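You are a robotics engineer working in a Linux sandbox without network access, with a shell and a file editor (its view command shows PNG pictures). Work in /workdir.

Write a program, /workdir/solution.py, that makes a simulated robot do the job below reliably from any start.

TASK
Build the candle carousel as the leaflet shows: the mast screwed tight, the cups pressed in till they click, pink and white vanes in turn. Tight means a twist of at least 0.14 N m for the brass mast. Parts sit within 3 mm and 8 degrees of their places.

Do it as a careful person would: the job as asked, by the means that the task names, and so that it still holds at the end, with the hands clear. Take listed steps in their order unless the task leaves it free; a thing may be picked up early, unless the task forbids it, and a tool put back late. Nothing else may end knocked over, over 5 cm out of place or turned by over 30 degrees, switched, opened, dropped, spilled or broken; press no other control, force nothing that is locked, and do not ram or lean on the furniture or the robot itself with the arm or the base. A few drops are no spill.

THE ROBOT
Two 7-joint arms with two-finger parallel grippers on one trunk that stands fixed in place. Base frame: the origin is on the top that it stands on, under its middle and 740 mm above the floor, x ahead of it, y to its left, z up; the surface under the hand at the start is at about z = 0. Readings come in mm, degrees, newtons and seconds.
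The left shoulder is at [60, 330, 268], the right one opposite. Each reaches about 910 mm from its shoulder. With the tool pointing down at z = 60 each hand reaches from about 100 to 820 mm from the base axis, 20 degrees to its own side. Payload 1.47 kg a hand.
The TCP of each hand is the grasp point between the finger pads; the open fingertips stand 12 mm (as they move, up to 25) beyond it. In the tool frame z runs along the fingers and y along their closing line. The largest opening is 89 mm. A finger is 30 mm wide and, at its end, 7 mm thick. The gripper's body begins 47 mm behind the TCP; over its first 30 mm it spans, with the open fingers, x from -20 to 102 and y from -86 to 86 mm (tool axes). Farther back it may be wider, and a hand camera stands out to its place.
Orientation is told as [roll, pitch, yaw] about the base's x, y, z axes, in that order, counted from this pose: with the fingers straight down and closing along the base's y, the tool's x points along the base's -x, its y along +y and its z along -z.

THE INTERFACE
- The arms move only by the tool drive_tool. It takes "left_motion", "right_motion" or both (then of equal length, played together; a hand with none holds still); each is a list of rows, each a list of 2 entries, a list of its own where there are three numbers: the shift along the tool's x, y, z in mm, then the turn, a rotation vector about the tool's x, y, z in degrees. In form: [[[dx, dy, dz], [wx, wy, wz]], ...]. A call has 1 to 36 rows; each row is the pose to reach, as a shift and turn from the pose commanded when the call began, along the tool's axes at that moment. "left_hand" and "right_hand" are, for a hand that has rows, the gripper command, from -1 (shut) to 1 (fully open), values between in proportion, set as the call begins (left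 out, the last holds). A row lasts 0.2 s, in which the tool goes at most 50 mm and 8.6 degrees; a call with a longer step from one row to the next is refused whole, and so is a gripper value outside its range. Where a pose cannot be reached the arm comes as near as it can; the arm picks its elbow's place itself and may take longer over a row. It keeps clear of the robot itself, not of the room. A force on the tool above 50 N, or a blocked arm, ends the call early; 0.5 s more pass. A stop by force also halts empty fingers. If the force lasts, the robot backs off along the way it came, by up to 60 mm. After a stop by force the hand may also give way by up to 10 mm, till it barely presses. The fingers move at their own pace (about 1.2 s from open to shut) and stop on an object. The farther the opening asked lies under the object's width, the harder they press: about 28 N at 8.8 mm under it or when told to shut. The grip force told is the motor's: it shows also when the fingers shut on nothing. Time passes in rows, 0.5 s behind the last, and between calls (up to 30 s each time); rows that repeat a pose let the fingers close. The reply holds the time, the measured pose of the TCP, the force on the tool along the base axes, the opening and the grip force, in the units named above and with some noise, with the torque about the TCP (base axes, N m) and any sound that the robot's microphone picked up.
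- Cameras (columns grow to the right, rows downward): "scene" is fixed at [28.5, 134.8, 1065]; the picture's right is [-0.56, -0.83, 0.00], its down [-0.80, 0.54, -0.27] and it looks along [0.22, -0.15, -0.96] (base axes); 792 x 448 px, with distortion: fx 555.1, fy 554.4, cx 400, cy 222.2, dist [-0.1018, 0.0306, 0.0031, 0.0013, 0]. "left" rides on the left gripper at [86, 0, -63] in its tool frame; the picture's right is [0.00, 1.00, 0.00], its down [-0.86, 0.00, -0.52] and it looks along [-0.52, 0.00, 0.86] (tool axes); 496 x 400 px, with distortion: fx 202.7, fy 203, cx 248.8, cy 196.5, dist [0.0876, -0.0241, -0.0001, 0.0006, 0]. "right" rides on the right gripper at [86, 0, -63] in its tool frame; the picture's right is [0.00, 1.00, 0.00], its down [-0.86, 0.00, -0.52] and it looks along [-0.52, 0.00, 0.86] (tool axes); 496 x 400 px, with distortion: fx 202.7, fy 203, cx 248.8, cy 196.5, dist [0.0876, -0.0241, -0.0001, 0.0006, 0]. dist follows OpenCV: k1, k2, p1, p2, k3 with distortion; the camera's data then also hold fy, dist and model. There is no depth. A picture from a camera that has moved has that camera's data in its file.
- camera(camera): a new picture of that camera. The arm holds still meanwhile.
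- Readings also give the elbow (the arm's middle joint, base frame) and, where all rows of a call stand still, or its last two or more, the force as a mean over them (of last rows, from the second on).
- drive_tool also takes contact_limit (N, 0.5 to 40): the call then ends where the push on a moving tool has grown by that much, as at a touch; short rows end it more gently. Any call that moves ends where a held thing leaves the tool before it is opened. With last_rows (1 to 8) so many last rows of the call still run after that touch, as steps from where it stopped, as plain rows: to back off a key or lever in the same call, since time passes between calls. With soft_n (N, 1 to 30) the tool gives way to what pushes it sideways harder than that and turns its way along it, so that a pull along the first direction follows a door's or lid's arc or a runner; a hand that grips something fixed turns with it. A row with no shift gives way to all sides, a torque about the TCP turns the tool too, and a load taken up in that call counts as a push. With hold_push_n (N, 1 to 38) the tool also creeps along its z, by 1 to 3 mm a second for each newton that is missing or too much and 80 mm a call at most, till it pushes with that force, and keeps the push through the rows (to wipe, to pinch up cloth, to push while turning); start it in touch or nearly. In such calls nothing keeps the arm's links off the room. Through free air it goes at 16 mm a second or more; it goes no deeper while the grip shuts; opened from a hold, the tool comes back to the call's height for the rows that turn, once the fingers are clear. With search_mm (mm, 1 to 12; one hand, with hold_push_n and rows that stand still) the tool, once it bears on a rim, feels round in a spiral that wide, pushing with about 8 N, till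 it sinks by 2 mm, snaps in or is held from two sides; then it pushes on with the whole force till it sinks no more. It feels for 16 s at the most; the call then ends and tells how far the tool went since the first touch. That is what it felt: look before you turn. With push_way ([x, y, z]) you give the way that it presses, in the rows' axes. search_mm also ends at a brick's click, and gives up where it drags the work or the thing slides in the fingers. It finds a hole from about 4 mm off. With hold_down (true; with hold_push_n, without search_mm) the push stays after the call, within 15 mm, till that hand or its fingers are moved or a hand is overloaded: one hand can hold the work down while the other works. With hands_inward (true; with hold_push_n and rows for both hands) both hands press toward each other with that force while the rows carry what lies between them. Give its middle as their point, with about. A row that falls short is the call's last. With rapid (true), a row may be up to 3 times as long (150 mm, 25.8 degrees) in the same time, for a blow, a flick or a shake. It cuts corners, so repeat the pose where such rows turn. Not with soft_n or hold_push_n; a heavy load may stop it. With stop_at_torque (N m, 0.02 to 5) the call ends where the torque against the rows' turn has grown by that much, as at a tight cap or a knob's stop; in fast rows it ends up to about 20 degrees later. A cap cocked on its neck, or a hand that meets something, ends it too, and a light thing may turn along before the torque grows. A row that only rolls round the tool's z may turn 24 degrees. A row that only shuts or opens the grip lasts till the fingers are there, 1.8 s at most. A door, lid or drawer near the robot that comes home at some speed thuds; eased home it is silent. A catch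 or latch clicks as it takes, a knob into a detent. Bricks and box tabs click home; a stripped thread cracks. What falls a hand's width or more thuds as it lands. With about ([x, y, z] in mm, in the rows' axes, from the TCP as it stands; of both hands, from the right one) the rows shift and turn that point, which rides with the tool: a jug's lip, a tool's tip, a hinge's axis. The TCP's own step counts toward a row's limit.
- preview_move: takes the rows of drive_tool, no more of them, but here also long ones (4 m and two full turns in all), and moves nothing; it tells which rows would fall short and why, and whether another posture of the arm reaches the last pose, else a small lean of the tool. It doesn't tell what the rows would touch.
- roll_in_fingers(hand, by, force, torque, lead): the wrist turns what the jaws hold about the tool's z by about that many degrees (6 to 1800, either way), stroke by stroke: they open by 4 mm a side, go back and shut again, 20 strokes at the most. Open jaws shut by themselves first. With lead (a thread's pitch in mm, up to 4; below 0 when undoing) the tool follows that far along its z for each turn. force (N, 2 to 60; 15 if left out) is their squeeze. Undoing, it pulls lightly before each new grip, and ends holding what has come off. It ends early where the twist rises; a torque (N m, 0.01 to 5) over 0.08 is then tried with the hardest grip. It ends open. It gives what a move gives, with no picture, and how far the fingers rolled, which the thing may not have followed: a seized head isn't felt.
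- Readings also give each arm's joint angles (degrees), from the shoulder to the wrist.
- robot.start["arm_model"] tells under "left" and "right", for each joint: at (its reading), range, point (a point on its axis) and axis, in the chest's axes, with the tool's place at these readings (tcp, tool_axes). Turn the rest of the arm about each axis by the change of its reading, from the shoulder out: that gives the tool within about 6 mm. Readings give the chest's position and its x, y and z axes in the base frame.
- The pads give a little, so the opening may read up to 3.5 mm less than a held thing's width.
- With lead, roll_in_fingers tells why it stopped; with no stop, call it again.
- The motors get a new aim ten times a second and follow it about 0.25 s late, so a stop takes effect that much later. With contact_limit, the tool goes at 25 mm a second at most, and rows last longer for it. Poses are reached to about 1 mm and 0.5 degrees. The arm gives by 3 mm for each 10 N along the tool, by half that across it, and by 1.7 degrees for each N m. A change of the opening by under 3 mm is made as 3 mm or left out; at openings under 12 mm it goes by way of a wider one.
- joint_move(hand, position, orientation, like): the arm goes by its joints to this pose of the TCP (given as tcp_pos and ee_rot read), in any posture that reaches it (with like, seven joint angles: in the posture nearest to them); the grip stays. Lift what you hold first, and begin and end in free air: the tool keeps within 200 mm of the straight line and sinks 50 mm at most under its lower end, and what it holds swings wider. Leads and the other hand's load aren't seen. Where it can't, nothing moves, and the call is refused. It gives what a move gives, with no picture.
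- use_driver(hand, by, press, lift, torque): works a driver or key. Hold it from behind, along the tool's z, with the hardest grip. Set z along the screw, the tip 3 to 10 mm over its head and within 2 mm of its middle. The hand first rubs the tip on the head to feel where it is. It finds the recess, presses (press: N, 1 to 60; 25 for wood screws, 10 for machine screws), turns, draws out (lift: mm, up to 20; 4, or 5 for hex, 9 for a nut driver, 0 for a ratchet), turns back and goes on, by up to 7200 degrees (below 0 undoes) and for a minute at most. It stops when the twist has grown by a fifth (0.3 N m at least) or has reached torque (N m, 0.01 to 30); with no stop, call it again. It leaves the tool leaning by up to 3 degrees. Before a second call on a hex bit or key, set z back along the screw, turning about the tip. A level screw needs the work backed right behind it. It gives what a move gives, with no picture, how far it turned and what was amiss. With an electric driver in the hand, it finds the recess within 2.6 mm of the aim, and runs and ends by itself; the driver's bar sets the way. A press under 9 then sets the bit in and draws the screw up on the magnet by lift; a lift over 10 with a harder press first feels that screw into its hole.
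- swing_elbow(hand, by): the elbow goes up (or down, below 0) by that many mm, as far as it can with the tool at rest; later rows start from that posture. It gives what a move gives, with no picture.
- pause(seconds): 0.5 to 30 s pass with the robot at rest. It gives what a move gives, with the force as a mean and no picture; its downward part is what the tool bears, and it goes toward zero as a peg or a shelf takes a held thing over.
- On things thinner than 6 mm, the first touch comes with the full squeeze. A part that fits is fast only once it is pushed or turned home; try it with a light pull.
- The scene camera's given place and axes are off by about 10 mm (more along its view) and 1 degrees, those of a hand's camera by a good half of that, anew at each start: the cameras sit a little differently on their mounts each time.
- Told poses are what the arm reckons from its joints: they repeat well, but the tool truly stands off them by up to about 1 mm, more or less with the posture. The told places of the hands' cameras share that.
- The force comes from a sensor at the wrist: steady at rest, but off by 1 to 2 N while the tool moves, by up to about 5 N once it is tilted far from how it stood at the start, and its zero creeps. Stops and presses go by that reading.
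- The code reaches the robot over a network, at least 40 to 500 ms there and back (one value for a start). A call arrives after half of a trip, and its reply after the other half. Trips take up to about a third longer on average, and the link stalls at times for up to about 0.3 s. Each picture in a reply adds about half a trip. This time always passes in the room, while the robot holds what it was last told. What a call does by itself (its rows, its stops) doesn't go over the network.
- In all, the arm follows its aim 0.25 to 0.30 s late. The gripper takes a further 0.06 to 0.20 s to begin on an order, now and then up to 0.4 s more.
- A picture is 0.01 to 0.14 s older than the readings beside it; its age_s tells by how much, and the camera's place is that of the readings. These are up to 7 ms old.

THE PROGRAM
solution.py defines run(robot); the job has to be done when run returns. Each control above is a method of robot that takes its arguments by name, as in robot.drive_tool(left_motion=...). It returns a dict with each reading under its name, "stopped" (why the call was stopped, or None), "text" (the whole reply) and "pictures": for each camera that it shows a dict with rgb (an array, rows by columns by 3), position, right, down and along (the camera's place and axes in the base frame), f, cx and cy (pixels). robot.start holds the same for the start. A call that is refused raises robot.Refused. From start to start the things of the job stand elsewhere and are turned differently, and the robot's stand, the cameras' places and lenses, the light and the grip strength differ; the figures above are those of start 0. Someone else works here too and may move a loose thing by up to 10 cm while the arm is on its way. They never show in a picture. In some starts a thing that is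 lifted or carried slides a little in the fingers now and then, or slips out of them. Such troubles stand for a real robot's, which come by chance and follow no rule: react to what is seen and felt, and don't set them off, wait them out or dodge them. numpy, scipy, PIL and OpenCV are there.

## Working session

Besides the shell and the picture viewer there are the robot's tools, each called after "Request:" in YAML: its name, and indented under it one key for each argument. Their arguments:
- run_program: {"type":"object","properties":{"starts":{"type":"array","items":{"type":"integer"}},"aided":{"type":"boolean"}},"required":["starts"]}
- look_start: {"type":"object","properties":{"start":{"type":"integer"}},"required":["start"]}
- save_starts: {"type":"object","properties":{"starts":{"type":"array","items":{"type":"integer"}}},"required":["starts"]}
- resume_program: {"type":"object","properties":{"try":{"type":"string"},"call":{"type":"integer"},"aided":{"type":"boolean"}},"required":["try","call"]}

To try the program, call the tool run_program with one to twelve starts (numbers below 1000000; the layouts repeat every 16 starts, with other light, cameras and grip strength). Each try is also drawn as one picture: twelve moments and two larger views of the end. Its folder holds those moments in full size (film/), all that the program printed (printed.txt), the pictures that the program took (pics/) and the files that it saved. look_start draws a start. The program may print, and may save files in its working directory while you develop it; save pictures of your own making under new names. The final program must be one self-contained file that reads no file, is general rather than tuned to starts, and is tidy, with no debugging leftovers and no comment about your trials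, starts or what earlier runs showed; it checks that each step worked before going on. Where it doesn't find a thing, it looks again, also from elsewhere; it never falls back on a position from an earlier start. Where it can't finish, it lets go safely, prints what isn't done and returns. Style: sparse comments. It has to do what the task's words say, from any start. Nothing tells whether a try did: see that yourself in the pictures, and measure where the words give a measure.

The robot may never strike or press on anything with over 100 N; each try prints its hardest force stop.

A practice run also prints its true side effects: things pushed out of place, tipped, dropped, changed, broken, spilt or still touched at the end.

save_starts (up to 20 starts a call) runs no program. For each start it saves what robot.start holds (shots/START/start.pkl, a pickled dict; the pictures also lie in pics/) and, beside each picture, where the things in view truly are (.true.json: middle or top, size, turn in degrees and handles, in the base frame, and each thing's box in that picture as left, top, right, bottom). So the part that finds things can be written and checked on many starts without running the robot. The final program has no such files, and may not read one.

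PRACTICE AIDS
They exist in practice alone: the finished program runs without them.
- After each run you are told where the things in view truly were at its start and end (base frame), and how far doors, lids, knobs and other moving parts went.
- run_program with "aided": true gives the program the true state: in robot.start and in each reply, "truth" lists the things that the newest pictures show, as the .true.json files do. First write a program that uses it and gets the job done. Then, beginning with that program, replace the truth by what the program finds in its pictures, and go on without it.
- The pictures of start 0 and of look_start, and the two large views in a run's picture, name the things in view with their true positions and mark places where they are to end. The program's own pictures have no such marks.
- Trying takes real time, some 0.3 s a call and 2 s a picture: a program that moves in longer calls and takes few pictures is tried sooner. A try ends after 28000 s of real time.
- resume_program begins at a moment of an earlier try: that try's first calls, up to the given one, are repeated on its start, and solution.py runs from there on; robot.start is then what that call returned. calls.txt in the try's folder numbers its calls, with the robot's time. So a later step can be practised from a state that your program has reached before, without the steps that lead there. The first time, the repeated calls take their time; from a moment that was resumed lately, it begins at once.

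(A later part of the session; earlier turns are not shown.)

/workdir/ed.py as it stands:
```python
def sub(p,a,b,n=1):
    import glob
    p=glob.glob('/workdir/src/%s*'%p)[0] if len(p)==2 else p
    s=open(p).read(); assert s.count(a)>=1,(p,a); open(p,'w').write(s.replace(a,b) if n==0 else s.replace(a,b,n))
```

```bash
cd /workdir && sed -n 95,115p src/35_find.py && cat mk.sh && wc -l src/* solution.py && ls
```

```text
        index = np.clip(np.round((arms + places[:, None] - corner) / cell).astype(int), 0, np.array(grid.shape[:3]) - 1)
        found = table[which, index[..., 0], index[..., 1], index[..., 2]]
        sunk = np.maximum(-1 - arms[..., 2] - places[:, None, 2], 0)
        miss, slope = found[..., 0] + sunk, found[..., 1:] - (sunk > 0)[..., None] * EZ
        if step < 14:
            J = np.concatenate([slope, np.cross(arms, slope) / shape.radius], 2)
            weighted = (J / (1 + miss[..., None] / (3 * cell))).transpose(0, 2, 1)
            move = -np.linalg.solve(weighted @ J + damping, weighted @ miss[..., None])[..., 0]
            places = places + move[:, :3]
            turns = Rotation.from_rotvec(move[:, 3:] / shape.radius).as_matrix() @ turns
    poses, astray = [], np.linalg.norm((arms + places[:, None] - near)[..., :2], axis=2).min(1) / shape.radius
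    for i in np.argsort(np.log1p(miss / cell).mean(1) + 3 * np.maximum(astray - 0.35, 0))[:120]:
        T = pose(places[i], turns[i]) @ pose(-shape.centre)
        if len(poses) < (10 if shape.period == 360 and not shape.flat else 4) and not any(same_pose(shape, T, p) for p in poses):
            poses.append(T)
    return poses


def same_pose(shape, A, B):
    turn = apart(A, B)[1] if shape.period == 360 else angle_between(A[:3, 2], B[:3, 2])
    if 0 < shape.period < 360:
#!/bin/bash
# ./mk.sh            -> clean program;  ./mk.sh "{cfg}" -> dev build
cd /workdir
if [ -z "$1" ]; then cat src/*.py > solution.py; else (cat src/*.py; echo "CFG = $1"; cat devrun.py) > solution.py; fi
python -c "import ast;ast.parse(open('solution.py').read())"
   117 src/00_geom.py
    96 src/10_kin.py
   193 src/20_shapes.py
   298 src/30_vision.py
   213 src/35_find.py
    83 src/40_room.py
   405 src/50_arm.py
   345 src/60_plan.py
   670 src/70_build.py
  2420 solution.py
  4840 total
ba_test.py
cal.pkl
cal.py
colstat.py
dev.py
devrun.py
e1.py
e2.py
e3.py
e4.py
e5.py
e6.py
e7.py
e8.py
e9.py
ed.py
ends.py
exp.py
exp_common.py
fs.py
hubs.pkl
known.pkl
m1.txt
m2.txt
m603.txt
m785.txt
mk.sh
mock.py
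mont.py
moves.pkl
off.py
p1.py
p10.py
p11.py
p12.py
p13.py
p14.py
p15.py
p16.py
p17.py
p18.py
p19.py
p2.py
p3.py
p4.py
p5.py
p6.py
p7.py
p8.py
p9.py
pics
pics.py
prof.out
rect.py
runs
shapefit.py
shots
show.py
sk.sh
solution.py
src
src_037
src_039
src_042
src_049
src_053
src_055
src_057
src_062
src_066
start0
t1.py
t10.py
t100.py
t100_603.py
t100_785.py
t101.py
t102.py
t103.py
t11.py
t12.py
t13.py
t14.py
t15.py
t16.py
t17.py
t18.py
t19.py
t2.py
t20.py
t21.py
t22.py
t23.py
t24.py
t3.py
t30.py
t31.py
t32.py
t33.py
t34.py
t35.py
t36.py
t37.py
t4.py
t40.py
t41.py
t42.py
t43.py
t44.py
t45.py
t46.py
t47.py
t48.py
t49.py
t5.py
t50.py
t51.py
t52.py
t53.py
t54.py
t55.py
t56.py
t57.py
t58.py
t59.py
t6.py
t60.py
t61.py
t62.py
t63.py
t64.py
t65.py
t66.py
t67.py
t68.py
t69.py
t7.py
t70.py
t71.py
t72.py
t73.py
t74.py
t75.py
t76.py
t77.py
t78.py
t79.py
t8.py
t80.py
t81.py
t82.py
t83.py
t9.py
t90.py
t91.py
t92.py
t93.py
t94.py
t95.py
t96.py
t97.py
t98.py
t99.py
tab.py
tidy.py
tr.sh
v
why.py
```

```bash
cd /workdir && python - <<'E'
from ed import sub
sub('35', "np.argsort(np.log1p(miss / cell).mean(1) + 3", "np.argsort(np.log1p(np.maximum(miss, 0) / cell).mean(1) + 3")
E
./mk.sh && python tidy.py; cp -r src src_075
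```

```text
Traceback (most recent call last):
  File "/workdir/tidy.py", line 4, in <module>
    i=s.index("    def on_plane"); j=s.index("    def draw(self")
ValueError: substring not found
```

```bash
cd /workdir && cat tidy.py; diff -r src src_066 | head -150; ls -la src
```

```text
from ed import sub
import re
s=open('src/30_vision.py').read()
i=s.index("    def on_plane"); j=s.index("    def draw(self")
open('src/30_vision.py','w').write(s[:i]+s[j:])
sub('30',"def __init__(self, picture, eye, tool=None, gap=None):",'def __init__(self, picture, eye, tool, gap):')
sub('30',"class View:\n",'class View:\n    """One picture of a hand camera, with the tool\'s pose and opening at the time."""\n\n')
sub('30','''        blind = np.zeros(self.rgb.shape[:2], np.uint8)
        if self.tool is not None:
            pads, links = fingers(round(self.gap))
            zone = cv2.dilate(self.draw(pads.pieces + links.pieces, self.tool), np.ones((31, 31), np.uint8))
            dark = cv2.morphologyEx((self.score("black") > 110).astype(np.uint8), cv2.MORPH_OPEN, np.ones((3, 3), np.uint8))
            blind = cv2.morphologyEx(dark & zone, cv2.MORPH_CLOSE, np.ones((5, 5), np.uint8))
            blind |= cv2.erode(self.draw(links.pieces, self.tool), np.ones((21, 21), np.uint8))
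            blind |= self.draw([box((-19, 30), (-52, 52), (-60, -44))], self.tool)
''','''        pads, links = fingers(round(self.gap))
        zone = cv2.dilate(self.draw(pads.pieces + links.pieces, self.tool), np.ones((31, 31), np.uint8))
        dark = cv2.morphologyEx((self.score("black") > 110).astype(np.uint8), cv2.MORPH_OPEN, np.ones((3, 3), np.uint8))
        blind = cv2.morphologyEx(dark & zone, cv2.MORPH_CLOSE, np.ones((5, 5), np.uint8))
        blind |= cv2.erode(self.draw(links.pieces, self.tool), np.ones((21, 21), np.uint8))
        blind |= self.draw([box((-19, 30), (-52, 52), (-60, -44))], self.tool)
''')
sub('30',"class Thing(Solid):\n",'class Thing(Solid):\n    """A part or a tray; a mounted part has a host, and a seat in that host\'s frame."""\n\n')
sub('20','''"wood", sides=72), turned([(3, BASE_TOP), (3, 33)], sides=8)],''','''"wood", sides=72),
                   turned([(3, BASE_TOP), (3, 33)], sides=8)],''')
sub('20','''for y in (90.3, -16.4)], spacing=20),''','''for y in (90.3, -16.4)],
                       spacing=20),''')
sub('50','''position=self.aim[:3, 3].tolist(), orientation=angles.tolist(), like=posture.tolist())''','''position=self.aim[:3, 3].tolist(), orientation=angles.tolist(),
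                         like=posture.tolist())''')
sub('50',"class Arm:\n",'class Arm:\n    """One arm: its camera, its load, and its ways round the things in the room."""\n\n')
sub('60','''            found += [Grasp(point, s * normal, R[:, 2], width, cost + 100 / area, family=found[0].family if found else None) for s in (1, -1)]''',
'''            family = found[0].family if found else None
            found += [Grasp(point, s * normal, R[:, 2], width, cost + 100 / area, family=family) for s in (1, -1)]''')
sub('60','''    found = []
    for side, (lean, tips) in itertools.product((1, -1), ((0, 13), (0, 15.5), (-18, 13.5), (18, 14), (0, 17.5), (-30, 15), (30, 16))):''',
'''    found, on_block = [], ((0, 13), (0, 15.5), (-18, 13.5), (18, 14), (0, 17.5), (-30, 15), (30, 16))
    for side, (lean, tips) in itertools.product((1, -1), on_block):''')
sub('60','''            found.append(Grasp(point + R[:, 1] * (y.min() + y.max()) / 2, R[:, 1], R[:, 2], np.ptp(y), 12, aside=aside).rough(width))''',
'''            middle = point + R[:, 1] * (y.min() + y.max()) / 2
            found.append(Grasp(middle, R[:, 1], R[:, 2], np.ptp(y), 12, aside=aside).rough(width))''')
sub('60','''FITTINGS = {"mast": Fitting(11, 7.4, 1.0, 6, 0, 8), "deck": Fitting(130, 10, 2.0, 5, 3, 10), "cup": Fitting(9.1, 5.4, 0.9, 10, 26, 9),
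            "candle": Fitting(13.5, 6.7, 1.3, 6, 6, 9), "hub": Fitting(24, 10, 2.0, 5, 3, 12),
            **dict.fromkeys(VANES, Fitting(13.5, 6.5, 1.8, 4, 2, 4.5))}''','''FITTINGS = {
    "mast": Fitting(11, 7.4, 1.0, 6, 0, 8),
    "deck": Fitting(130, 10, 2.0, 5, 3, 10),
    "cup": Fitting(9.1, 5.4, 0.9, 10, 26, 9),
    "candle": Fitting(13.5, 6.7, 1.3, 6, 6, 9),
    "hub": Fitting(24, 10, 2.0, 5, 3, 12),
    **dict.fromkeys(VANES, Fitting(13.5, 6.5, 1.8, 4, 2, 4.5)),
}''')
sub('60','''            return arm.least_slack(others, [shifted(T, d + h * EZ) for h in (0, 20, 45, 70)] + [shifted(T, d / 2)], grasp.width) > -1''',
'''            lift = [shifted(T, d + h * EZ) for h in (0, 20, 45, 70)]
            return arm.least_slack(others, lift + [shifted(T, d / 2)], grasp.width) > -1''')
sub('60','''                        choices.append(Choice(way.cost + (tilt / 30) ** 2 + max(5 - slack, 0) * 0.6 + 6 * (slack < 0), T, way, drag))''',
'''                        cost = way.cost + (tilt / 30) ** 2 + max(5 - slack, 0) * 0.6 + 6 * (slack < 0)
                        choices.append(Choice(cost, T, way, drag))''')
sub('60','''        return list(itertools.islice(arm.reachable(choices, others, lambda T: backed(T, 60), lambda T: shifted(backed(T, 60), 80 * EZ)), 40))''',
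'''        exits = (lambda T: backed(T, 60), lambda T: shifted(backed(T, 60), 80 * EZ))
        return list(itertools.islice(arm.reachable(choices, others, *exits), 40))''')
sub('60','''        return next(arm.reachable(choices, solids, lambda T: backed(T, 60), lambda T: shifted(T, (fitting.entry + 60) * EZ)), None)''',
'''        exits = (lambda T: backed(T, 60), lambda T: shifted(T, (fitting.entry + 60) * EZ))
        return next(arm.reachable(choices, solids, *exits), None)''')
sub('60','''                    if second.final == final and (not final or self.best_put(usable, second.family)) and self.suits(arm, grasp, second):''',
'''                    useful = second.final == final and (not final or self.best_put(usable, second.family))
                    if useful and self.suits(arm, grasp, second):''')
sub('60','''                exits = (pick.arm.can_leave(T, pick.posture) for T in (backed(pick.tool, 60), shifted(pick.tool, pick.goal + 70 * EZ)))
                if cost + 6 * (not pick.grasp.final) < best.cost - 1 and all(exits):
                    best = min(best, pick._replace(cost=cost + min(self.onward(pick.arm, pick.grasp)[0], 30)), key=lambda c: c.cost)''',
'''                exits = (backed(pick.tool, 60), shifted(pick.tool, pick.goal + 70 * EZ))
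                promising = cost + 6 * (not pick.grasp.final) < best.cost - 1
                if promising and all(pick.arm.can_leave(T, pick.posture) for T in exits):
                    cost += min(self.onward(pick.arm, pick.grasp)[0], 30)
                    best = min(best, pick._replace(cost=cost), key=lambda c: c.cost)''')
sub('60','''        funnel = spot + np.concatenate([ring(r, z) for r, z in ((14, -5), (28, -5), (40, 15), (60, 70), (100, 110), (35, 190), (75, 190))])''',
'''        profile = ((14, -5), (28, -5), (40, 15), (60, 70), (100, 110), (35, 190), (75, 190))
        funnel = spot + np.concatenate([ring(r, z) for r, z in profile])''')
sub('60','''        poses = [pose(spot, tool_down(yaw, pitch)) @ pose([-x, 0, -finger_tip(0)]) for pitch, x in edges for yaw in range(0, 360, 24)]''',
'''        poses = [pose(spot, tool_down(yaw, pitch)) @ pose([-x, 0, -finger_tip(0)])
                 for pitch, x in edges for yaw in range(0, 360, 24)]''')
sub('60','''                free = (d for d in leads if hand.least_slack([thing], [backed(shifted(T, d + 3 * EZ), k) for k in (0, 15)], 0) > behind)''',
'''                free = (d for d in leads
                        if hand.least_slack([thing], [backed(shifted(T, d + 3 * EZ), k) for k in (0, 15)], 0) > behind)''')
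sub('60','''                    found.append(Choice((angle_between(T[:3, 2], -EZ) / 25) ** 2 + norm(stroke) / 15 - 2 * min(slack, 1.4), T, goal=stroke))''',
'''                    cost = (angle_between(T[:3, 2], -EZ) / 25) ** 2 + norm(stroke) / 15 - 2 * min(slack, 1.4)
                    found.append(Choice(cost, T, goal=stroke))''')
sub('60','''                 for place in ([430, 0, 400], [370, 70, 440], [370, -70, 440]) for yaw in (0, -30, 30) for roll in (0, -35, 35, -70, 70)]''',
'''                 for place in ([430, 0, 400], [370, 70, 440], [370, -70, 440])
                 for yaw in (0, -30, 30) for roll in (0, -35, 35, -70, 70)]''')
sub('60','''            if giver.slack(around, give.tool, giver.gap, give.posture) > 0 and taker.slack(taker.obstacles([self.thing], []), take.tool, OPEN) > 10:''',
'''            roomy = taker.slack(taker.obstacles([self.thing], []), take.tool, OPEN) > 10
            if roomy and giver.slack(around, give.tool, giver.gap, give.posture) > 0:''')
sub('70','''                tries = [Thing(kind, host.T @ seat @ pose(R=rot(EZ, turn))) for turn in range(0, SHAPES[kind].period % 360 or 1, 15)]''',
'''                turns = range(0, SHAPES[kind].period % 360 or 1, 15)
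                tries = [Thing(kind, host.T @ seat @ pose(R=rot(EZ, turn))) for turn in turns]''')
sub('70','''            tries = [Thing(thing.kind, thing.T @ pose(R=rot(EZ, k * period / 5))) for k in ((0, -1, 1, -2, 2) if marked else (0,))]''',
'''            fifths = (0, -1, 1, -2, 2) if marked else (0,)
            tries = [Thing(thing.kind, thing.T @ pose(R=rot(EZ, k * period / 5))) for k in fifths]''')
sub('70','''        steps += [(f"mount a {kind}", functools.partial(self.mount, *VANES)) for kind in VANES for _ in range(COUNTS[kind] - self.mounted(kind))]''',
'''        steps += [(f"mount a {kind}", functools.partial(self.mount, *VANES))
                  for kind in VANES for _ in range(COUNTS[kind] - self.mounted(kind))]''')
sub('70',"class Builder:\n",'class Builder:\n    """Works through the leaflet; after a setback it looks afresh and goes on from what it sees."""\n\n')
diff -r src/20_shapes.py src_066/20_shapes.py
103d102
< SHAFT = 8.0  # the mast's thickness
diff -r src/35_find.py src_066/35_find.py
106c106
<     for i in np.argsort(np.log1p(np.maximum(miss, 0) / cell).mean(1) + 3 * np.maximum(astray - 0.35, 0))[:120]:
---
>     for i in np.argsort(np.log1p(miss / cell).mean(1) + 3 * np.maximum(astray - 0.35, 0))[:120]:
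diff -r src/60_plan.py src_066/60_plan.py
26,27c26
< # Width, height at which the fingertips cross the axis, lean from the axis, how far off their middle they cross it, and
< # how far they reach on from there if they do.
---
> # Width, height at which the fingertips cross the axis, lean from the axis, and how far off their middle they cross it.
29c28
<     "mast": [(SHAFT, 98, 0, 0), (24, 6, 48, -2), (24, 10, 40, 6), (24, 15, 90, 0, 5.5), (SHAFT, 49, 90, 0, 4.5)],
---
>     "mast": [(8, 98, 0, 0), (24, 6, 48, -2), (24, 10, 40, 6)],
32c31
<             (9.4, 8, 180, 0), (9.4, 7.7, 118, -15, 3.4), (9.4, 8, 130, -14, 1)],
---
>             (9.4, 8, 180, 0), (9.4, 4.5, 130, -8)],
40c39
<     for rank, (width, height, lean, aside, *beyond) in enumerate(ROUND_GRIPS[kind]):
---
>     for rank, (width, height, lean, aside) in enumerate(ROUND_GRIPS[kind]):
44c43
<             for yaw in range(0, 360, 15 if lean <= 90 else 30):
---
>             for yaw in range(0, 360, 15 if lean < 90 else 30):
46,47c45,46
<                 point, cost = height * EZ - sum(beyond) * R[:, 2], 4 * bool(rank) + (lean > 0 and side > 0)
<                 found.append(Grasp(point, side * R[:, 1], -R[:, 2], width, cost, final, -side * aside, family))
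---
>                 cost = 4 * bool(rank) + (lean > 0 and side > 0)
>                 found.append(Grasp(height * EZ, side * R[:, 1], -R[:, 2], width, cost, final, -side * aside, family))
143,144d141
<     if thing.kind == "mast":
<         return low_pinches(thing, (8, 20), 24) + low_pinches(thing, (50, 65), SHAFT)
329,330c326,327
<         places = np.array([[430, 0, 400], [370, 70, 440], [370, -70, 440]])
<         turns = [frame(heading(yaw - 90 * giver.side), -EZ) @ rot(EZ, roll) @ between.T
---
>         poses = [pose(place, frame(heading(yaw - 90 * giver.side), -EZ) @ rot(EZ, roll) @ between.T)
>                  for place in ([430, 0, 400], [370, 70, 440], [370, -70, 440])
332,334c329
<         if self.thing.kind == "mast":  # held aslant by its top, it would swing round in the fingers
<             places, turns = places - [60, 0, 180], [rot(EX, 14 * giver.side) @ rot(EZ, yaw) for yaw in range(0, 360, 20)]
<         poses, found = [pose(place, R) for place in places for R in turns], []
---
>         found = []
diff -r src/70_build.py src_066/70_build.py
353c353
<         if arm.grasp.width == SHAFT:
---
>         if thing.kind == "mast" and arm.grasp.width == 8:
368,372c368,369
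<             if attempt >= 0 and arm.grasp.width == SHAFT:
<                 views.append(self.sound(arm, (host.T @ seat)[2, 3]))
<             else:
<                 views.append(arm.look())
<                 self.study_grip(arm, views[-1], way)
---
>             views.append(arm.look())
>             self.study_grip(arm, views[-1], way)
397,415d393
<     def sound(self, arm, level):
<         """Touches the mast down beside its stud to feel how low it hangs, then sees how it leans; gives that view."""
<         thing, solids = arm.held, arm.obstacles()
<         drop = (level - thing.T[2, 3]) * EZ
<         asides = [28 * heading(a) for a in range(0, 360, 45)]
<         aside = max(asides, key=lambda d: arm.slack(solids, shifted(arm.tool, d + drop), arm.gap))
<         arm.shift(aside, 12, contact_limit=5)
<         if not (arm.shift(drop + 14 * EZ, 5, contact_limit=3) or arm.shift(-34 * EZ, 1.5, contact_limit=3)):
<             self.recover(let_go=True)
<             raise Trouble("the mast does not touch the base")
<         arm.grip = inv(shifted(thing.T, (level - thing.T[2, 3]) * EZ)) @ arm.tool
<         arm.shift(30 * EZ, 5)
<         arm.shift(-aside, 12, contact_limit=5)
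<         view, seen = arm.look(), thing.in_hand()
<         fit([seen], [view], (1, 0.3, FIXED, FIXED, 3, FIXED), arm.tool[:3, :3])
<         if seen.quality > 0.35:
<             thing.T, arm.grip = seen.T, inv(seen.T) @ arm.tool
<         return view
< 
572c550
<             arm, _ = self.reach_mast([g.T for g in grasps("mast") if g.final and g.width == SHAFT], 24)
---
>             arm, _ = self.reach_mast([g.T for g in grasps("mast") if g.width == 8], 24)
total 140
drwxr-xr-x  2 agent agent  4096 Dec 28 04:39 .
drwxr-xr-x 18 agent agent  4096 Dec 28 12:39 ..
-rw-r--r--  1 agent agent  2785 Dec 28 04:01 00_geom.py
-rw-r--r--  1 agent agent  4869 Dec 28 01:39 10_kin.py
-rw-r--r--  1 agent agent  9279 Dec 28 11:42 20_shapes.py
-rw-r--r--  1 agent agent 14942 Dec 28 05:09 30_vision.py
-rw-r--r--  1 agent agent 11488 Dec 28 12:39 35_find.py
-rw-r--r--  1 agent agent  4194 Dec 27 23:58 40_room.py
-rw-r--r--  1 agent agent 20215 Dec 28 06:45 50_arm.py
-rw-r--r--  1 agent agent 19726 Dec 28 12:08 60_plan.py
-rw-r--r--  1 agent agent 32672 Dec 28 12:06 70_build.py
```

```bash
cd /workdir && awk 'length>130{print FILENAME": "FNR}' solution.py; python -m pyflakes solution.py 2>&1 | head; grep -n "open(\|pickle\|truth\|CFG\|imwrite" solution.py; grep -c "#" solution.py
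```

```text
python3.13: No module named pyflakes
36
```

Request:
run_program:
  starts: [314,315,311,308,316,317,318,319]

```text
start 314: the program ran to its end; ended at 2428 s after 1235 calls; force stops 0; side effects: none; picture: runs/075_start314/film.png
truly, at the start (base frame, mm): carousel base middle [354.0, 135.0, 17.0], turned -91.0 degrees; toadstool deck middle [449.0, 402.0, 28.0], turned -88.0 degrees; red chime candle middle [346.0, 420.0, 39.0], turned -88.0 degrees; red chime candle middle [347.0, 380.0, 39.0], turned -88.0 degrees; red chime candle middle [349.0, 340.0, 39.0], turned -88.0 degrees; red chime candle middle [351.0, 300.0, 39.0], turned -88.0 degrees; rotor hub middle [177.0, -45.0, 34.0], turned -172.0 degrees; pink vane middle [481.0, 146.0, 8.0], turned -122.0 degrees; white vane middle [467.0, -43.0, 24.0], turned 172.0 degrees; pink vane middle [510.0, -151.0, 17.0], turned 174.0 degrees; white vane middle [353.0, -56.0, 24.0], turned 76.0 degrees; pink vane middle [477.0, 59.0, 8.0], turned -136.0 degrees; white vane middle [351.0, -195.0, 16.0], turned -168.0 degrees; brass mast middle [458.0, 314.0, 92.0], turned -88.0 degrees; brass candle cup middle [345.0, 522.0, 13.0], turned -34.0 degrees; brass candle cup middle [209.0, 352.0, 13.0], turned 86.0 degrees
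truly, at the end (base frame, mm): carousel base middle [353.0, 139.0, 17.0], turned -102.0 degrees; toadstool deck middle [354.0, 139.0, 68.0], turned -132.0 degrees; red chime candle middle [322.0, 188.0, 62.0], turned -55.0 degrees; red chime candle middle [305.0, 108.0, 62.0], turned 88.0 degrees; red chime candle middle [385.0, 90.0, 62.0], turned -54.0 degrees; red chime candle middle [402.0, 170.0, 62.0], turned -58.0 degrees; rotor hub middle [353.0, 139.0, 192.0], turned -125.0 degrees; pink vane middle [317.0, 90.0, 203.0], turned -125.0 degrees; white vane middle [378.0, 85.0, 205.0], turned -65.0 degrees; pink vane middle [412.0, 135.0, 205.0], turned -5.0 degrees; white vane middle [386.0, 190.0, 204.0], turned 55.0 degrees; pink vane middle [326.0, 194.0, 201.0], turned 115.0 degrees; white vane middle [292.0, 143.0, 201.0], turned 178.0 degrees; brass candle cup middle [322.0, 188.0, 26.0], turned -152.0 degrees; brass candle cup middle [402.0, 171.0, 26.0], turned -87.0 degrees; brass candle cup middle [385.0, 90.0, 26.0], turned -9.0 degrees
Setback: the cup left the fingers.
Setback: the fingers did not close on the cup.
Setback: the pink vane left the fingers.
The carousel is built.

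start 315: the program ran to its end; ended at 2073 s after 1064 calls; force stops 0; side effects: none; picture: runs/075_start315/film.png
truly, at the start (base frame, mm): carousel base middle [331.0, -81.0, 17.0], turned -94.0 degrees; toadstool deck middle [453.0, 181.0, 28.0], turned -86.0 degrees; red chime candle middle [350.0, 197.0, 39.0], turned -86.0 degrees; red chime candle middle [352.0, 157.0, 39.0], turned -86.0 degrees; red chime candle middle [355.0, 117.0, 39.0], turned -86.0 degrees; red chime candle middle [357.0, 77.0, 39.0], turned -86.0 degrees; rotor hub middle [292.0, -313.0, 46.0], turned 74.0 degrees; pink vane middle [514.0, -350.0, 17.0], turned -177.0 degrees; white vane middle [485.0, -135.0, 8.0], turned 17.0 degrees; pink vane middle [424.0, -337.0, 31.0], turned -90.0 degrees; white vane middle [496.0, -240.0, 15.0], turned 167.0 degrees; pink vane middle [302.0, -410.0, 16.0], turned -98.0 degrees; white vane middle [208.0, -292.0, 8.0], turned 60.0 degrees; brass mast middle [464.0, 94.0, 92.0], turned -86.0 degrees; brass candle cup middle [203.0, 168.0, 13.0], turned 102.0 degrees; brass candle cup middle [204.0, 74.0, 13.0], turned 79.0 degrees
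truly, at the end (base frame, mm): carousel base middle [332.0, -80.0, 17.0], turned -109.0 degrees; toadstool deck middle [333.0, -80.0, 68.0], turned 177.0 degrees; red chime candle middle [280.0, -106.0, 62.0], turned -97.0 degrees; red chime candle middle [358.0, -132.0, 62.0], turned -142.0 degrees; red chime candle middle [306.0, -28.0, 62.0], turned -2.0 degrees; rotor hub middle [333.0, -81.0, 192.0], turned -18.0 degrees; pink vane middle [346.0, -140.0, 201.0], turned -77.0 degrees; white vane middle [288.0, -122.0, 203.0], turned -138.0 degrees; pink vane middle [377.0, -40.0, 203.0], turned 42.0 degrees; white vane middle [390.0, -100.0, 201.0], turned -18.0 degrees; pink vane middle [275.0, -62.0, 205.0], turned 162.0 degrees; white vane middle [320.0, -22.0, 205.0], turned 103.0 degrees; brass mast middle [332.0, -80.0, 102.0], turned -53.0 degrees; brass candle cup middle [358.0, -132.0, 26.0], turned 117.0 degrees; brass candle cup middle [384.0, -54.0, 26.0], turned -171.0 degrees; brass candle cup middle [280.0, -106.0, 26.0], turned -155.0 degrees
Setback: the left arm fell short.
Setback: the white vane has to be taken afresh.
The carousel is built.

start 311: the program ran to its end; ended at 1981 s after 975 calls; force stops 0; side effects: none; picture: runs/075_start311/film.png
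truly, at the start (base frame, mm): carousel base middle [348.0, -89.0, 17.0], turned -85.0 degrees; toadstool deck middle [451.0, 224.0, 28.0], turned -84.0 degrees; red chime candle middle [347.0, 235.0, 39.0], turned -84.0 degrees; red chime candle middle [352.0, 195.0, 39.0], turned -84.0 degrees; red chime candle middle [356.0, 155.0, 39.0], turned -84.0 degrees; red chime candle middle [360.0, 116.0, 39.0], turned -84.0 degrees; rotor hub middle [206.0, -267.0, 46.0], turned -51.0 degrees; pink vane middle [500.0, -150.0, 8.0], turned 6.0 degrees; white vane middle [510.0, 4.0, 8.0], turned 52.0 degrees; pink vane middle [537.0, -339.0, 8.0], turned -145.0 degrees; white vane middle [205.0, -419.0, 21.0], turned -58.0 degrees; pink vane middle [349.0, -451.0, 17.0], turned 74.0 degrees; white vane middle [380.0, -290.0, 24.0], turned -9.0 degrees; brass mast middle [466.0, 137.0, 92.0], turned -84.0 degrees; brass candle cup middle [105.0, 158.0, 13.0], turned -154.0 degrees; brass candle cup middle [95.0, 72.0, 13.0], turned 86.0 degrees
truly, at the end (base frame, mm): carousel base middle [348.0, -88.0, 17.0], turned -108.0 degrees; toadstool deck middle [349.0, -88.0, 68.0], turned -122.0 degrees; red chime candle middle [296.0, -114.0, 62.0], turned -44.0 degrees; red chime candle middle [400.0, -61.0, 62.0], turned -47.0 degrees; red chime candle middle [375.0, -139.0, 62.0], turned -113.0 degrees; rotor hub middle [349.0, -88.0, 192.0], turned -35.0 degrees; pink vane middle [399.0, -122.0, 202.0], turned -35.0 degrees; white vane middle [300.0, -52.0, 204.0], turned 145.0 degrees; pink vane middle [355.0, -27.0, 202.0], turned 85.0 degrees; white vane middle [403.0, -61.0, 202.0], turned 28.0 degrees; pink vane middle [294.0, -113.0, 205.0], turned -155.0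 degrees; white vane middle [344.0, -148.0, 204.0], turned -95.0 degrees; brass mast middle [348.0, -88.0, 102.0], turned 100.0 degrees; brass candle cup middle [297.0, -114.0, 26.0], turned 116.0 degrees; brass candle cup middle [375.0, -139.0, 26.0], turned 66.0 degrees; brass candle cup middle [322.0, -36.0, 26.0], turned -154.0 degrees
The carousel is built.

start 308: the program ran to its end; ended at 2389 s after 1118 calls; force stops 0; side effects: none; picture: runs/075_start308/film.png
truly, at the start (base frame, mm): carousel base middle [357.0, -55.0, 17.0], turned -90.0 degrees; toadstool deck middle [272.0, 320.0, 16.0], turned -57.0 degrees; red chime candle middle [331.0, 237.0, 39.0], turned -90.0 degrees; red chime candle middle [331.0, 197.0, 39.0], turned -90.0 degrees; red chime candle middle [331.0, 157.0, 39.0], turned -90.0 degrees; red chime candle middle [331.0, 117.0, 39.0], turned -90.0 degrees; rotor hub middle [298.0, -306.0, 46.0], turned 75.0 degrees; pink vane middle [478.0, -332.0, 16.0], turned 92.0 degrees; white vane middle [483.0, -71.0, 8.0], turned 86.0 degrees; pink vane middle [342.0, -201.0, 22.0], turned 49.0 degrees; white vane middle [470.0, -255.0, 15.0], turned -32.0 degrees; pink vane middle [241.0, -461.0, 12.0], turned 177.0 degrees; white vane middle [241.0, -132.0, 15.0], turned 6.0 degrees; brass mast middle [439.0, 127.0, 92.0], turned -90.0 degrees; brass candle cup middle [225.0, 33.0, 13.0], turned 110.0 degrees; brass candle cup middle [189.0, -117.0, 13.0], turned -2.0 degrees
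truly, at the end (base frame, mm): carousel base middle [358.0, -57.0, 17.0], turned -94.0 degrees; toadstool deck middle [358.0, -57.0, 68.0], turned 11.0 degrees; red chime candle middle [314.0, -95.0, 62.0], turned -158.0 degrees; red chime candle middle [396.0, -100.0, 62.0], turned 106.0 degrees; rotor hub middle [357.0, -56.0, 192.0], turned 175.0 degrees; pink vane middle [322.0, -105.0, 205.0], turned -125.0 degrees; white vane middle [383.0, -110.0, 206.0], turned -65.0 degrees; pink vane middle [417.0, -61.0, 204.0], turned -5.0 degrees; white vane middle [392.0, -6.0, 202.0], turned 55.0 degrees; pink vane middle [332.0, -1.0, 201.0], turned 115.0 degrees; white vane middle [297.0, -50.0, 202.0], turned 175.0 degrees; brass candle cup middle [319.0, -13.0, 26.0], turned 87.0 degrees; brass candle cup middle [396.0, -101.0, 26.0], turned 164.0 degrees; brass candle cup middle [314.0, -95.0, 26.0], turned 98.0 degrees; gold votive tin middle [357.0, -618.0, 17.0], turned -90.0 degrees; pink votive tin middle [267.0, -618.0, 17.0], turned -90.0 degrees
Setback: the fingers did not close on the cup.
The carousel is built.

start 316: the program ran to its end; ended at 1763 s after 994 calls; force stops 0; side effects: none; picture: runs/075_start316/film.png
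truly, at the start (base frame, mm): carousel base middle [381.0, -48.0, 17.0], turned -105.0 degrees; toadstool deck middle [254.0, 329.0, 16.0], turned -50.0 degrees; red chime candle middle [331.0, 237.0, 39.0], turned -90.0 degrees; red chime candle middle [331.0, 197.0, 39.0], turned -90.0 degrees; red chime candle middle [331.0, 157.0, 39.0], turned -90.0 degrees; red chime candle middle [331.0, 117.0, 39.0], turned -90.0 degrees; rotor hub middle [263.0, -354.0, 46.0], turned -110.0 degrees; pink vane middle [442.0, -219.0, 35.0], turned 51.0 degrees; white vane middle [384.0, -150.0, 15.0], turned 1.0 degrees; pink vane middle [435.0, -438.0, 12.0], turned -98.0 degrees; white vane middle [182.0, -195.0, 16.0], turned 142.0 degrees; pink vane middle [333.0, -251.0, 24.0], turned 25.0 degrees; white vane middle [551.0, -329.0, 8.0], turned 42.0 degrees; brass mast middle [439.0, 127.0, 92.0], turned -90.0 degrees; brass candle cup middle [88.0, 189.0, 13.0], turned -180.0 degrees; brass candle cup middle [183.0, 128.0, 13.0], turned 67.0 degrees
truly, at the end (base frame, mm): carousel base middle [379.0, -49.0, 17.0], turned -110.0 degrees; toadstool deck middle [379.0, -49.0, 68.0], turned -50.0 degrees; red chime candle middle [432.0, -25.0, 62.0], turned -118.0 degrees; red chime candle middle [404.0, -101.0, 62.0], turned 57.0 degrees; red chime candle middle [327.0, -73.0, 62.0], turned -8.0 degrees; red chime candle middle [355.0, 4.0, 62.0], turned 142.0 degrees; rotor hub middle [379.0, -48.0, 192.0], turned 100.0 degrees; pink vane middle [425.0, -9.0, 203.0], turned 40.0 degrees; white vane middle [332.0, -87.0, 204.0], turned -140.0 degrees; pink vane middle [389.0, -108.0, 205.0], turned -80.0 degrees; white vane middle [436.0, -69.0, 204.0], turned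 -20.0 degrees; pink vane middle [322.0, -27.0, 202.0], turned 160.0 degrees; white vane middle [368.0, 11.0, 201.0], turned 100.0 degrees; brass candle cup middle [327.0, -73.0, 26.0], turned 121.0 degrees; brass candle cup middle [355.0, 4.0, 26.0], turned 116.0 degrees; brass candle cup middle [404.0, -102.0, 26.0], turned 130.0 degrees
The carousel is built.

start 317: the program ran to its end; ended at 2240 s after 1203 calls; force stops 0; side effects: none; picture: runs/075_start317/film.png
truly, at the start (base frame, mm): carousel base middle [275.0, 117.0, 17.0], turned 90.0 degrees; toadstool deck middle [402.0, 374.0, 28.0], turned -98.0 degrees; red chime candle middle [304.0, 410.0, 39.0], turned -98.0 degrees; red chime candle middle [298.0, 370.0, 39.0], turned -98.0 degrees; red chime candle middle [293.0, 331.0, 39.0], turned -98.0 degrees; red chime candle middle [287.0, 291.0, 39.0], turned -98.0 degrees; rotor hub middle [196.0, -154.0, 46.0], turned -103.0 degrees; pink vane middle [419.0, -15.0, 24.0], turned 10.0 degrees; white vane middle [248.0, -35.0, 24.0], turned 101.0 degrees; pink vane middle [105.0, -19.0, 8.0], turned 165.0 degrees; white vane middle [404.0, -149.0, 24.0], turned 1.0 degrees; pink vane middle [308.0, -212.0, 16.0], turned -126.0 degrees; white vane middle [502.0, -203.0, 8.0], turned -14.0 degrees; brass mast middle [395.0, 286.0, 92.0], turned -98.0 degrees; brass candle cup middle [228.0, 533.0, 13.0], turned -143.0 degrees; brass candle cup middle [100.0, 132.0, 13.0], turned 117.0 degrees
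truly, at the end (base frame, mm): carousel base middle [276.0, 119.0, 17.0], turned 58.0 degrees; toadstool deck middle [276.0, 118.0, 68.0], turned 178.0 degrees; red chime candle middle [219.0, 105.0, 62.0], turned 58.0 degrees; red chime candle middle [333.0, 132.0, 62.0], turned -107.0 degrees; red chime candle middle [263.0, 175.0, 62.0], turned -4.0 degrees; red chime candle middle [289.0, 62.0, 62.0], turned 96.0 degrees; rotor hub middle [276.0, 118.0, 192.0], turned 162.0 degrees; pink vane middle [334.0, 100.0, 202.0], turned -18.0 degrees; white vane middle [321.0, 159.0, 203.0], turned 42.0 degrees; pink vane middle [231.0, 78.0, 203.0], turned -138.0 degrees; white vane middle [289.0, 59.0, 202.0], turned -78.0 degrees; pink vane middle [263.0, 177.0, 204.0], turned 102.0 degrees; white vane middle [219.0, 137.0, 204.0], turned 162.0 degrees; brass mast middle [276.0, 119.0, 102.0], turned -59.0 degrees; brass candle cup middle [263.0, 175.0, 26.0], turned -150.0 degrees; brass candle cup middle [219.0, 106.0, 26.0], turned 150.0 degrees
Setback: the cup has to be taken afresh.
The carousel is built.

start 318: the program ran to its end; ended at 2329 s after 1058 calls; force stops 0; side effects: none; picture: runs/075_start318/film.png
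truly, at the start (base frame, mm): carousel base middle [360.0, -55.0, 17.0], turned -89.0 degrees; toadstool deck middle [436.0, 251.0, 28.0], turned -88.0 degrees; red chime candle middle [333.0, 271.0, 39.0], turned -88.0 degrees; red chime candle middle [334.0, 231.0, 39.0], turned -88.0 degrees; red chime candle middle [336.0, 191.0, 39.0], turned -88.0 degrees; red chime candle middle [337.0, 151.0, 39.0], turned -88.0 degrees; rotor hub middle [261.0, -210.0, 46.0], turned -157.0 degrees; pink vane middle [518.0, -369.0, 8.0], turned 101.0 degrees; white vane middle [202.0, -387.0, 16.0], turned -140.0 degrees; pink vane middle [396.0, -266.0, 24.0], turned 50.0 degrees; white vane middle [357.0, -238.0, 31.0], turned -101.0 degrees; pink vane middle [345.0, -371.0, 24.0], turned -78.0 degrees; white vane middle [409.0, -471.0, 15.0], turned -177.0 degrees; brass mast middle [444.0, 164.0, 92.0], turned -88.0 degrees; brass candle cup middle [136.0, 143.0, 13.0], turned 109.0 degrees; brass candle cup middle [308.0, 74.0, 13.0], turned 176.0 degrees
truly, at the end (base frame, mm): carousel base middle [353.0, -51.0, 17.0], turned -88.0 degrees; toadstool deck middle [353.0, -51.0, 68.0], turned -147.0 degrees; red chime candle middle [310.0, -11.0, 62.0], turned -89.0 degrees; red chime candle middle [395.0, -90.0, 62.0], turned -49.0 degrees; red chime candle middle [392.0, -8.0, 62.0], turned 134.0 degrees; red chime candle middle [314.0, -93.0, 62.0], turned -2.0 degrees; rotor hub middle [353.0, -51.0, 192.0], turned -1.0 degrees; pink vane middle [382.0, -104.0, 202.0], turned -61.0 degrees; white vane middle [413.0, -52.0, 204.0], turned -1.0 degrees; pink vane middle [384.0, 0.0, 205.0], turned 59.0 degrees; white vane middle [321.0, -103.0, 202.0],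 turned -121.0 degrees; pink vane middle [292.0, -51.0, 203.0], turned 180.0 degrees; white vane middle [323.0, 1.0, 204.0], turned 119.0 degrees; brass mast middle [353.0, -51.0, 102.0], turned 59.0 degrees; brass candle cup middle [396.0, -90.0, 26.0], turned -84.0 degrees; brass candle cup middle [310.0, -12.0, 26.0], turned 106.0 degrees
Setback: the hub left the fingers.
The carousel is built.

start 319: the program ran to its end; ended at 1675 s after 925 calls; force stops 0; side effects: none; picture: runs/075_start319/film.png
truly, at the start (base frame, mm): carousel base middle [362.0, 52.0, 17.0], turned -97.0 degrees; toadstool deck middle [432.0, 312.0, 28.0], turned -86.0 degrees; red chime candle middle [329.0, 327.0, 39.0], turned -86.0 degrees; red chime candle middle [332.0, 287.0, 39.0], turned -86.0 degrees; red chime candle middle [334.0, 247.0, 39.0], turned -86.0 degrees; red chime candle middle [337.0, 207.0, 39.0], turned -86.0 degrees; rotor hub middle [185.0, -269.0, 34.0], turned 19.0 degrees; pink vane middle [233.0, -112.0, 17.0], turned -56.0 degrees; white vane middle [401.0, -141.0, 31.0], turned -86.0 degrees; pink vane middle [361.0, -320.0, 15.0], turned -104.0 degrees; white vane middle [309.0, -85.0, 16.0], turned 82.0 degrees; pink vane middle [463.0, -183.0, 13.0], turned 159.0 degrees; white vane middle [502.0, -335.0, 11.0], turned -34.0 degrees; brass mast middle [444.0, 224.0, 92.0], turned -86.0 degrees; brass candle cup middle [188.0, 352.0, 13.0], turned 132.0 degrees; brass candle cup middle [186.0, 22.0, 13.0], turned 123.0 degrees
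truly, at the end (base frame, mm): carousel base middle [362.0, 54.0, 17.0], turned -97.0 degrees; toadstool deck middle [362.0, 54.0, 68.0], turned -141.0 degrees; red chime candle middle [397.0, 8.0, 62.0], turned -15.0 degrees; red chime candle middle [326.0, 100.0, 62.0], turned -148.0 degrees; red chime candle middle [407.0, 89.0, 62.0], turned 126.0 degrees; red chime candle middle [316.0, 18.0, 62.0], turned 1.0 degrees; rotor hub middle [363.0, 53.0, 192.0], turned 37.0 degrees; pink vane middle [307.0, 77.0, 205.0], turned 157.0 degrees; white vane middle [356.0, 114.0, 203.0], turned 97.0 degrees; pink vane middle [370.0, -7.0, 203.0], turned -83.0 degrees; white vane middle [419.0, 30.0, 201.0], turned -23.0 degrees; pink vane middle [411.0, 90.0, 201.0], turned 38.0 degrees; white vane middle [315.0, 17.0, 205.0], turned -143.0 degrees; brass mast middle [362.0, 54.0, 102.0], turned -118.0 degrees; brass candle cup middle [326.0, 99.0, 26.0], turned -127.0 degrees; brass candle cup middle [316.0, 18.0, 26.0], turned -142.0 degrees
The carousel is built.
```

```bash
cd /workdir && python ends.py runs/075_start* && cat ends.py | head -40
```

```text
import sys,glob,cv2,json,numpy as np
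rows=[]
for d in sys.argv[1:]:
    fs=sorted(glob.glob(d+'/pics/*.png'),key=lambda f:int(f.split('/')[-1].split('_')[0]))
    calls={int(l.split()[0]):l.split()[3] for l in open(d+'/calls.txt') if l.split() and l.split()[0].isdigit()}
    fs=[f for f in fs if 'scene' not in f][-3:]
    tiles=[]
    for f in fs:
        im=cv2.imread(f)[110:290,158:338]
        tiles.append(cv2.resize(im,(270,270),interpolation=cv2.INTER_CUBIC))
    r=np.hstack(tiles); cv2.putText(r,d.split('start')[-1],(4,18),0,0.6,(0,255,255),2); rows.append(r)
if len(rows)%2: rows.append(rows[0]*0)
cv2.imwrite('v/a.png',np.vstack([np.hstack(rows[i:i+2]) for i in range(0,len(rows),2)]))
```

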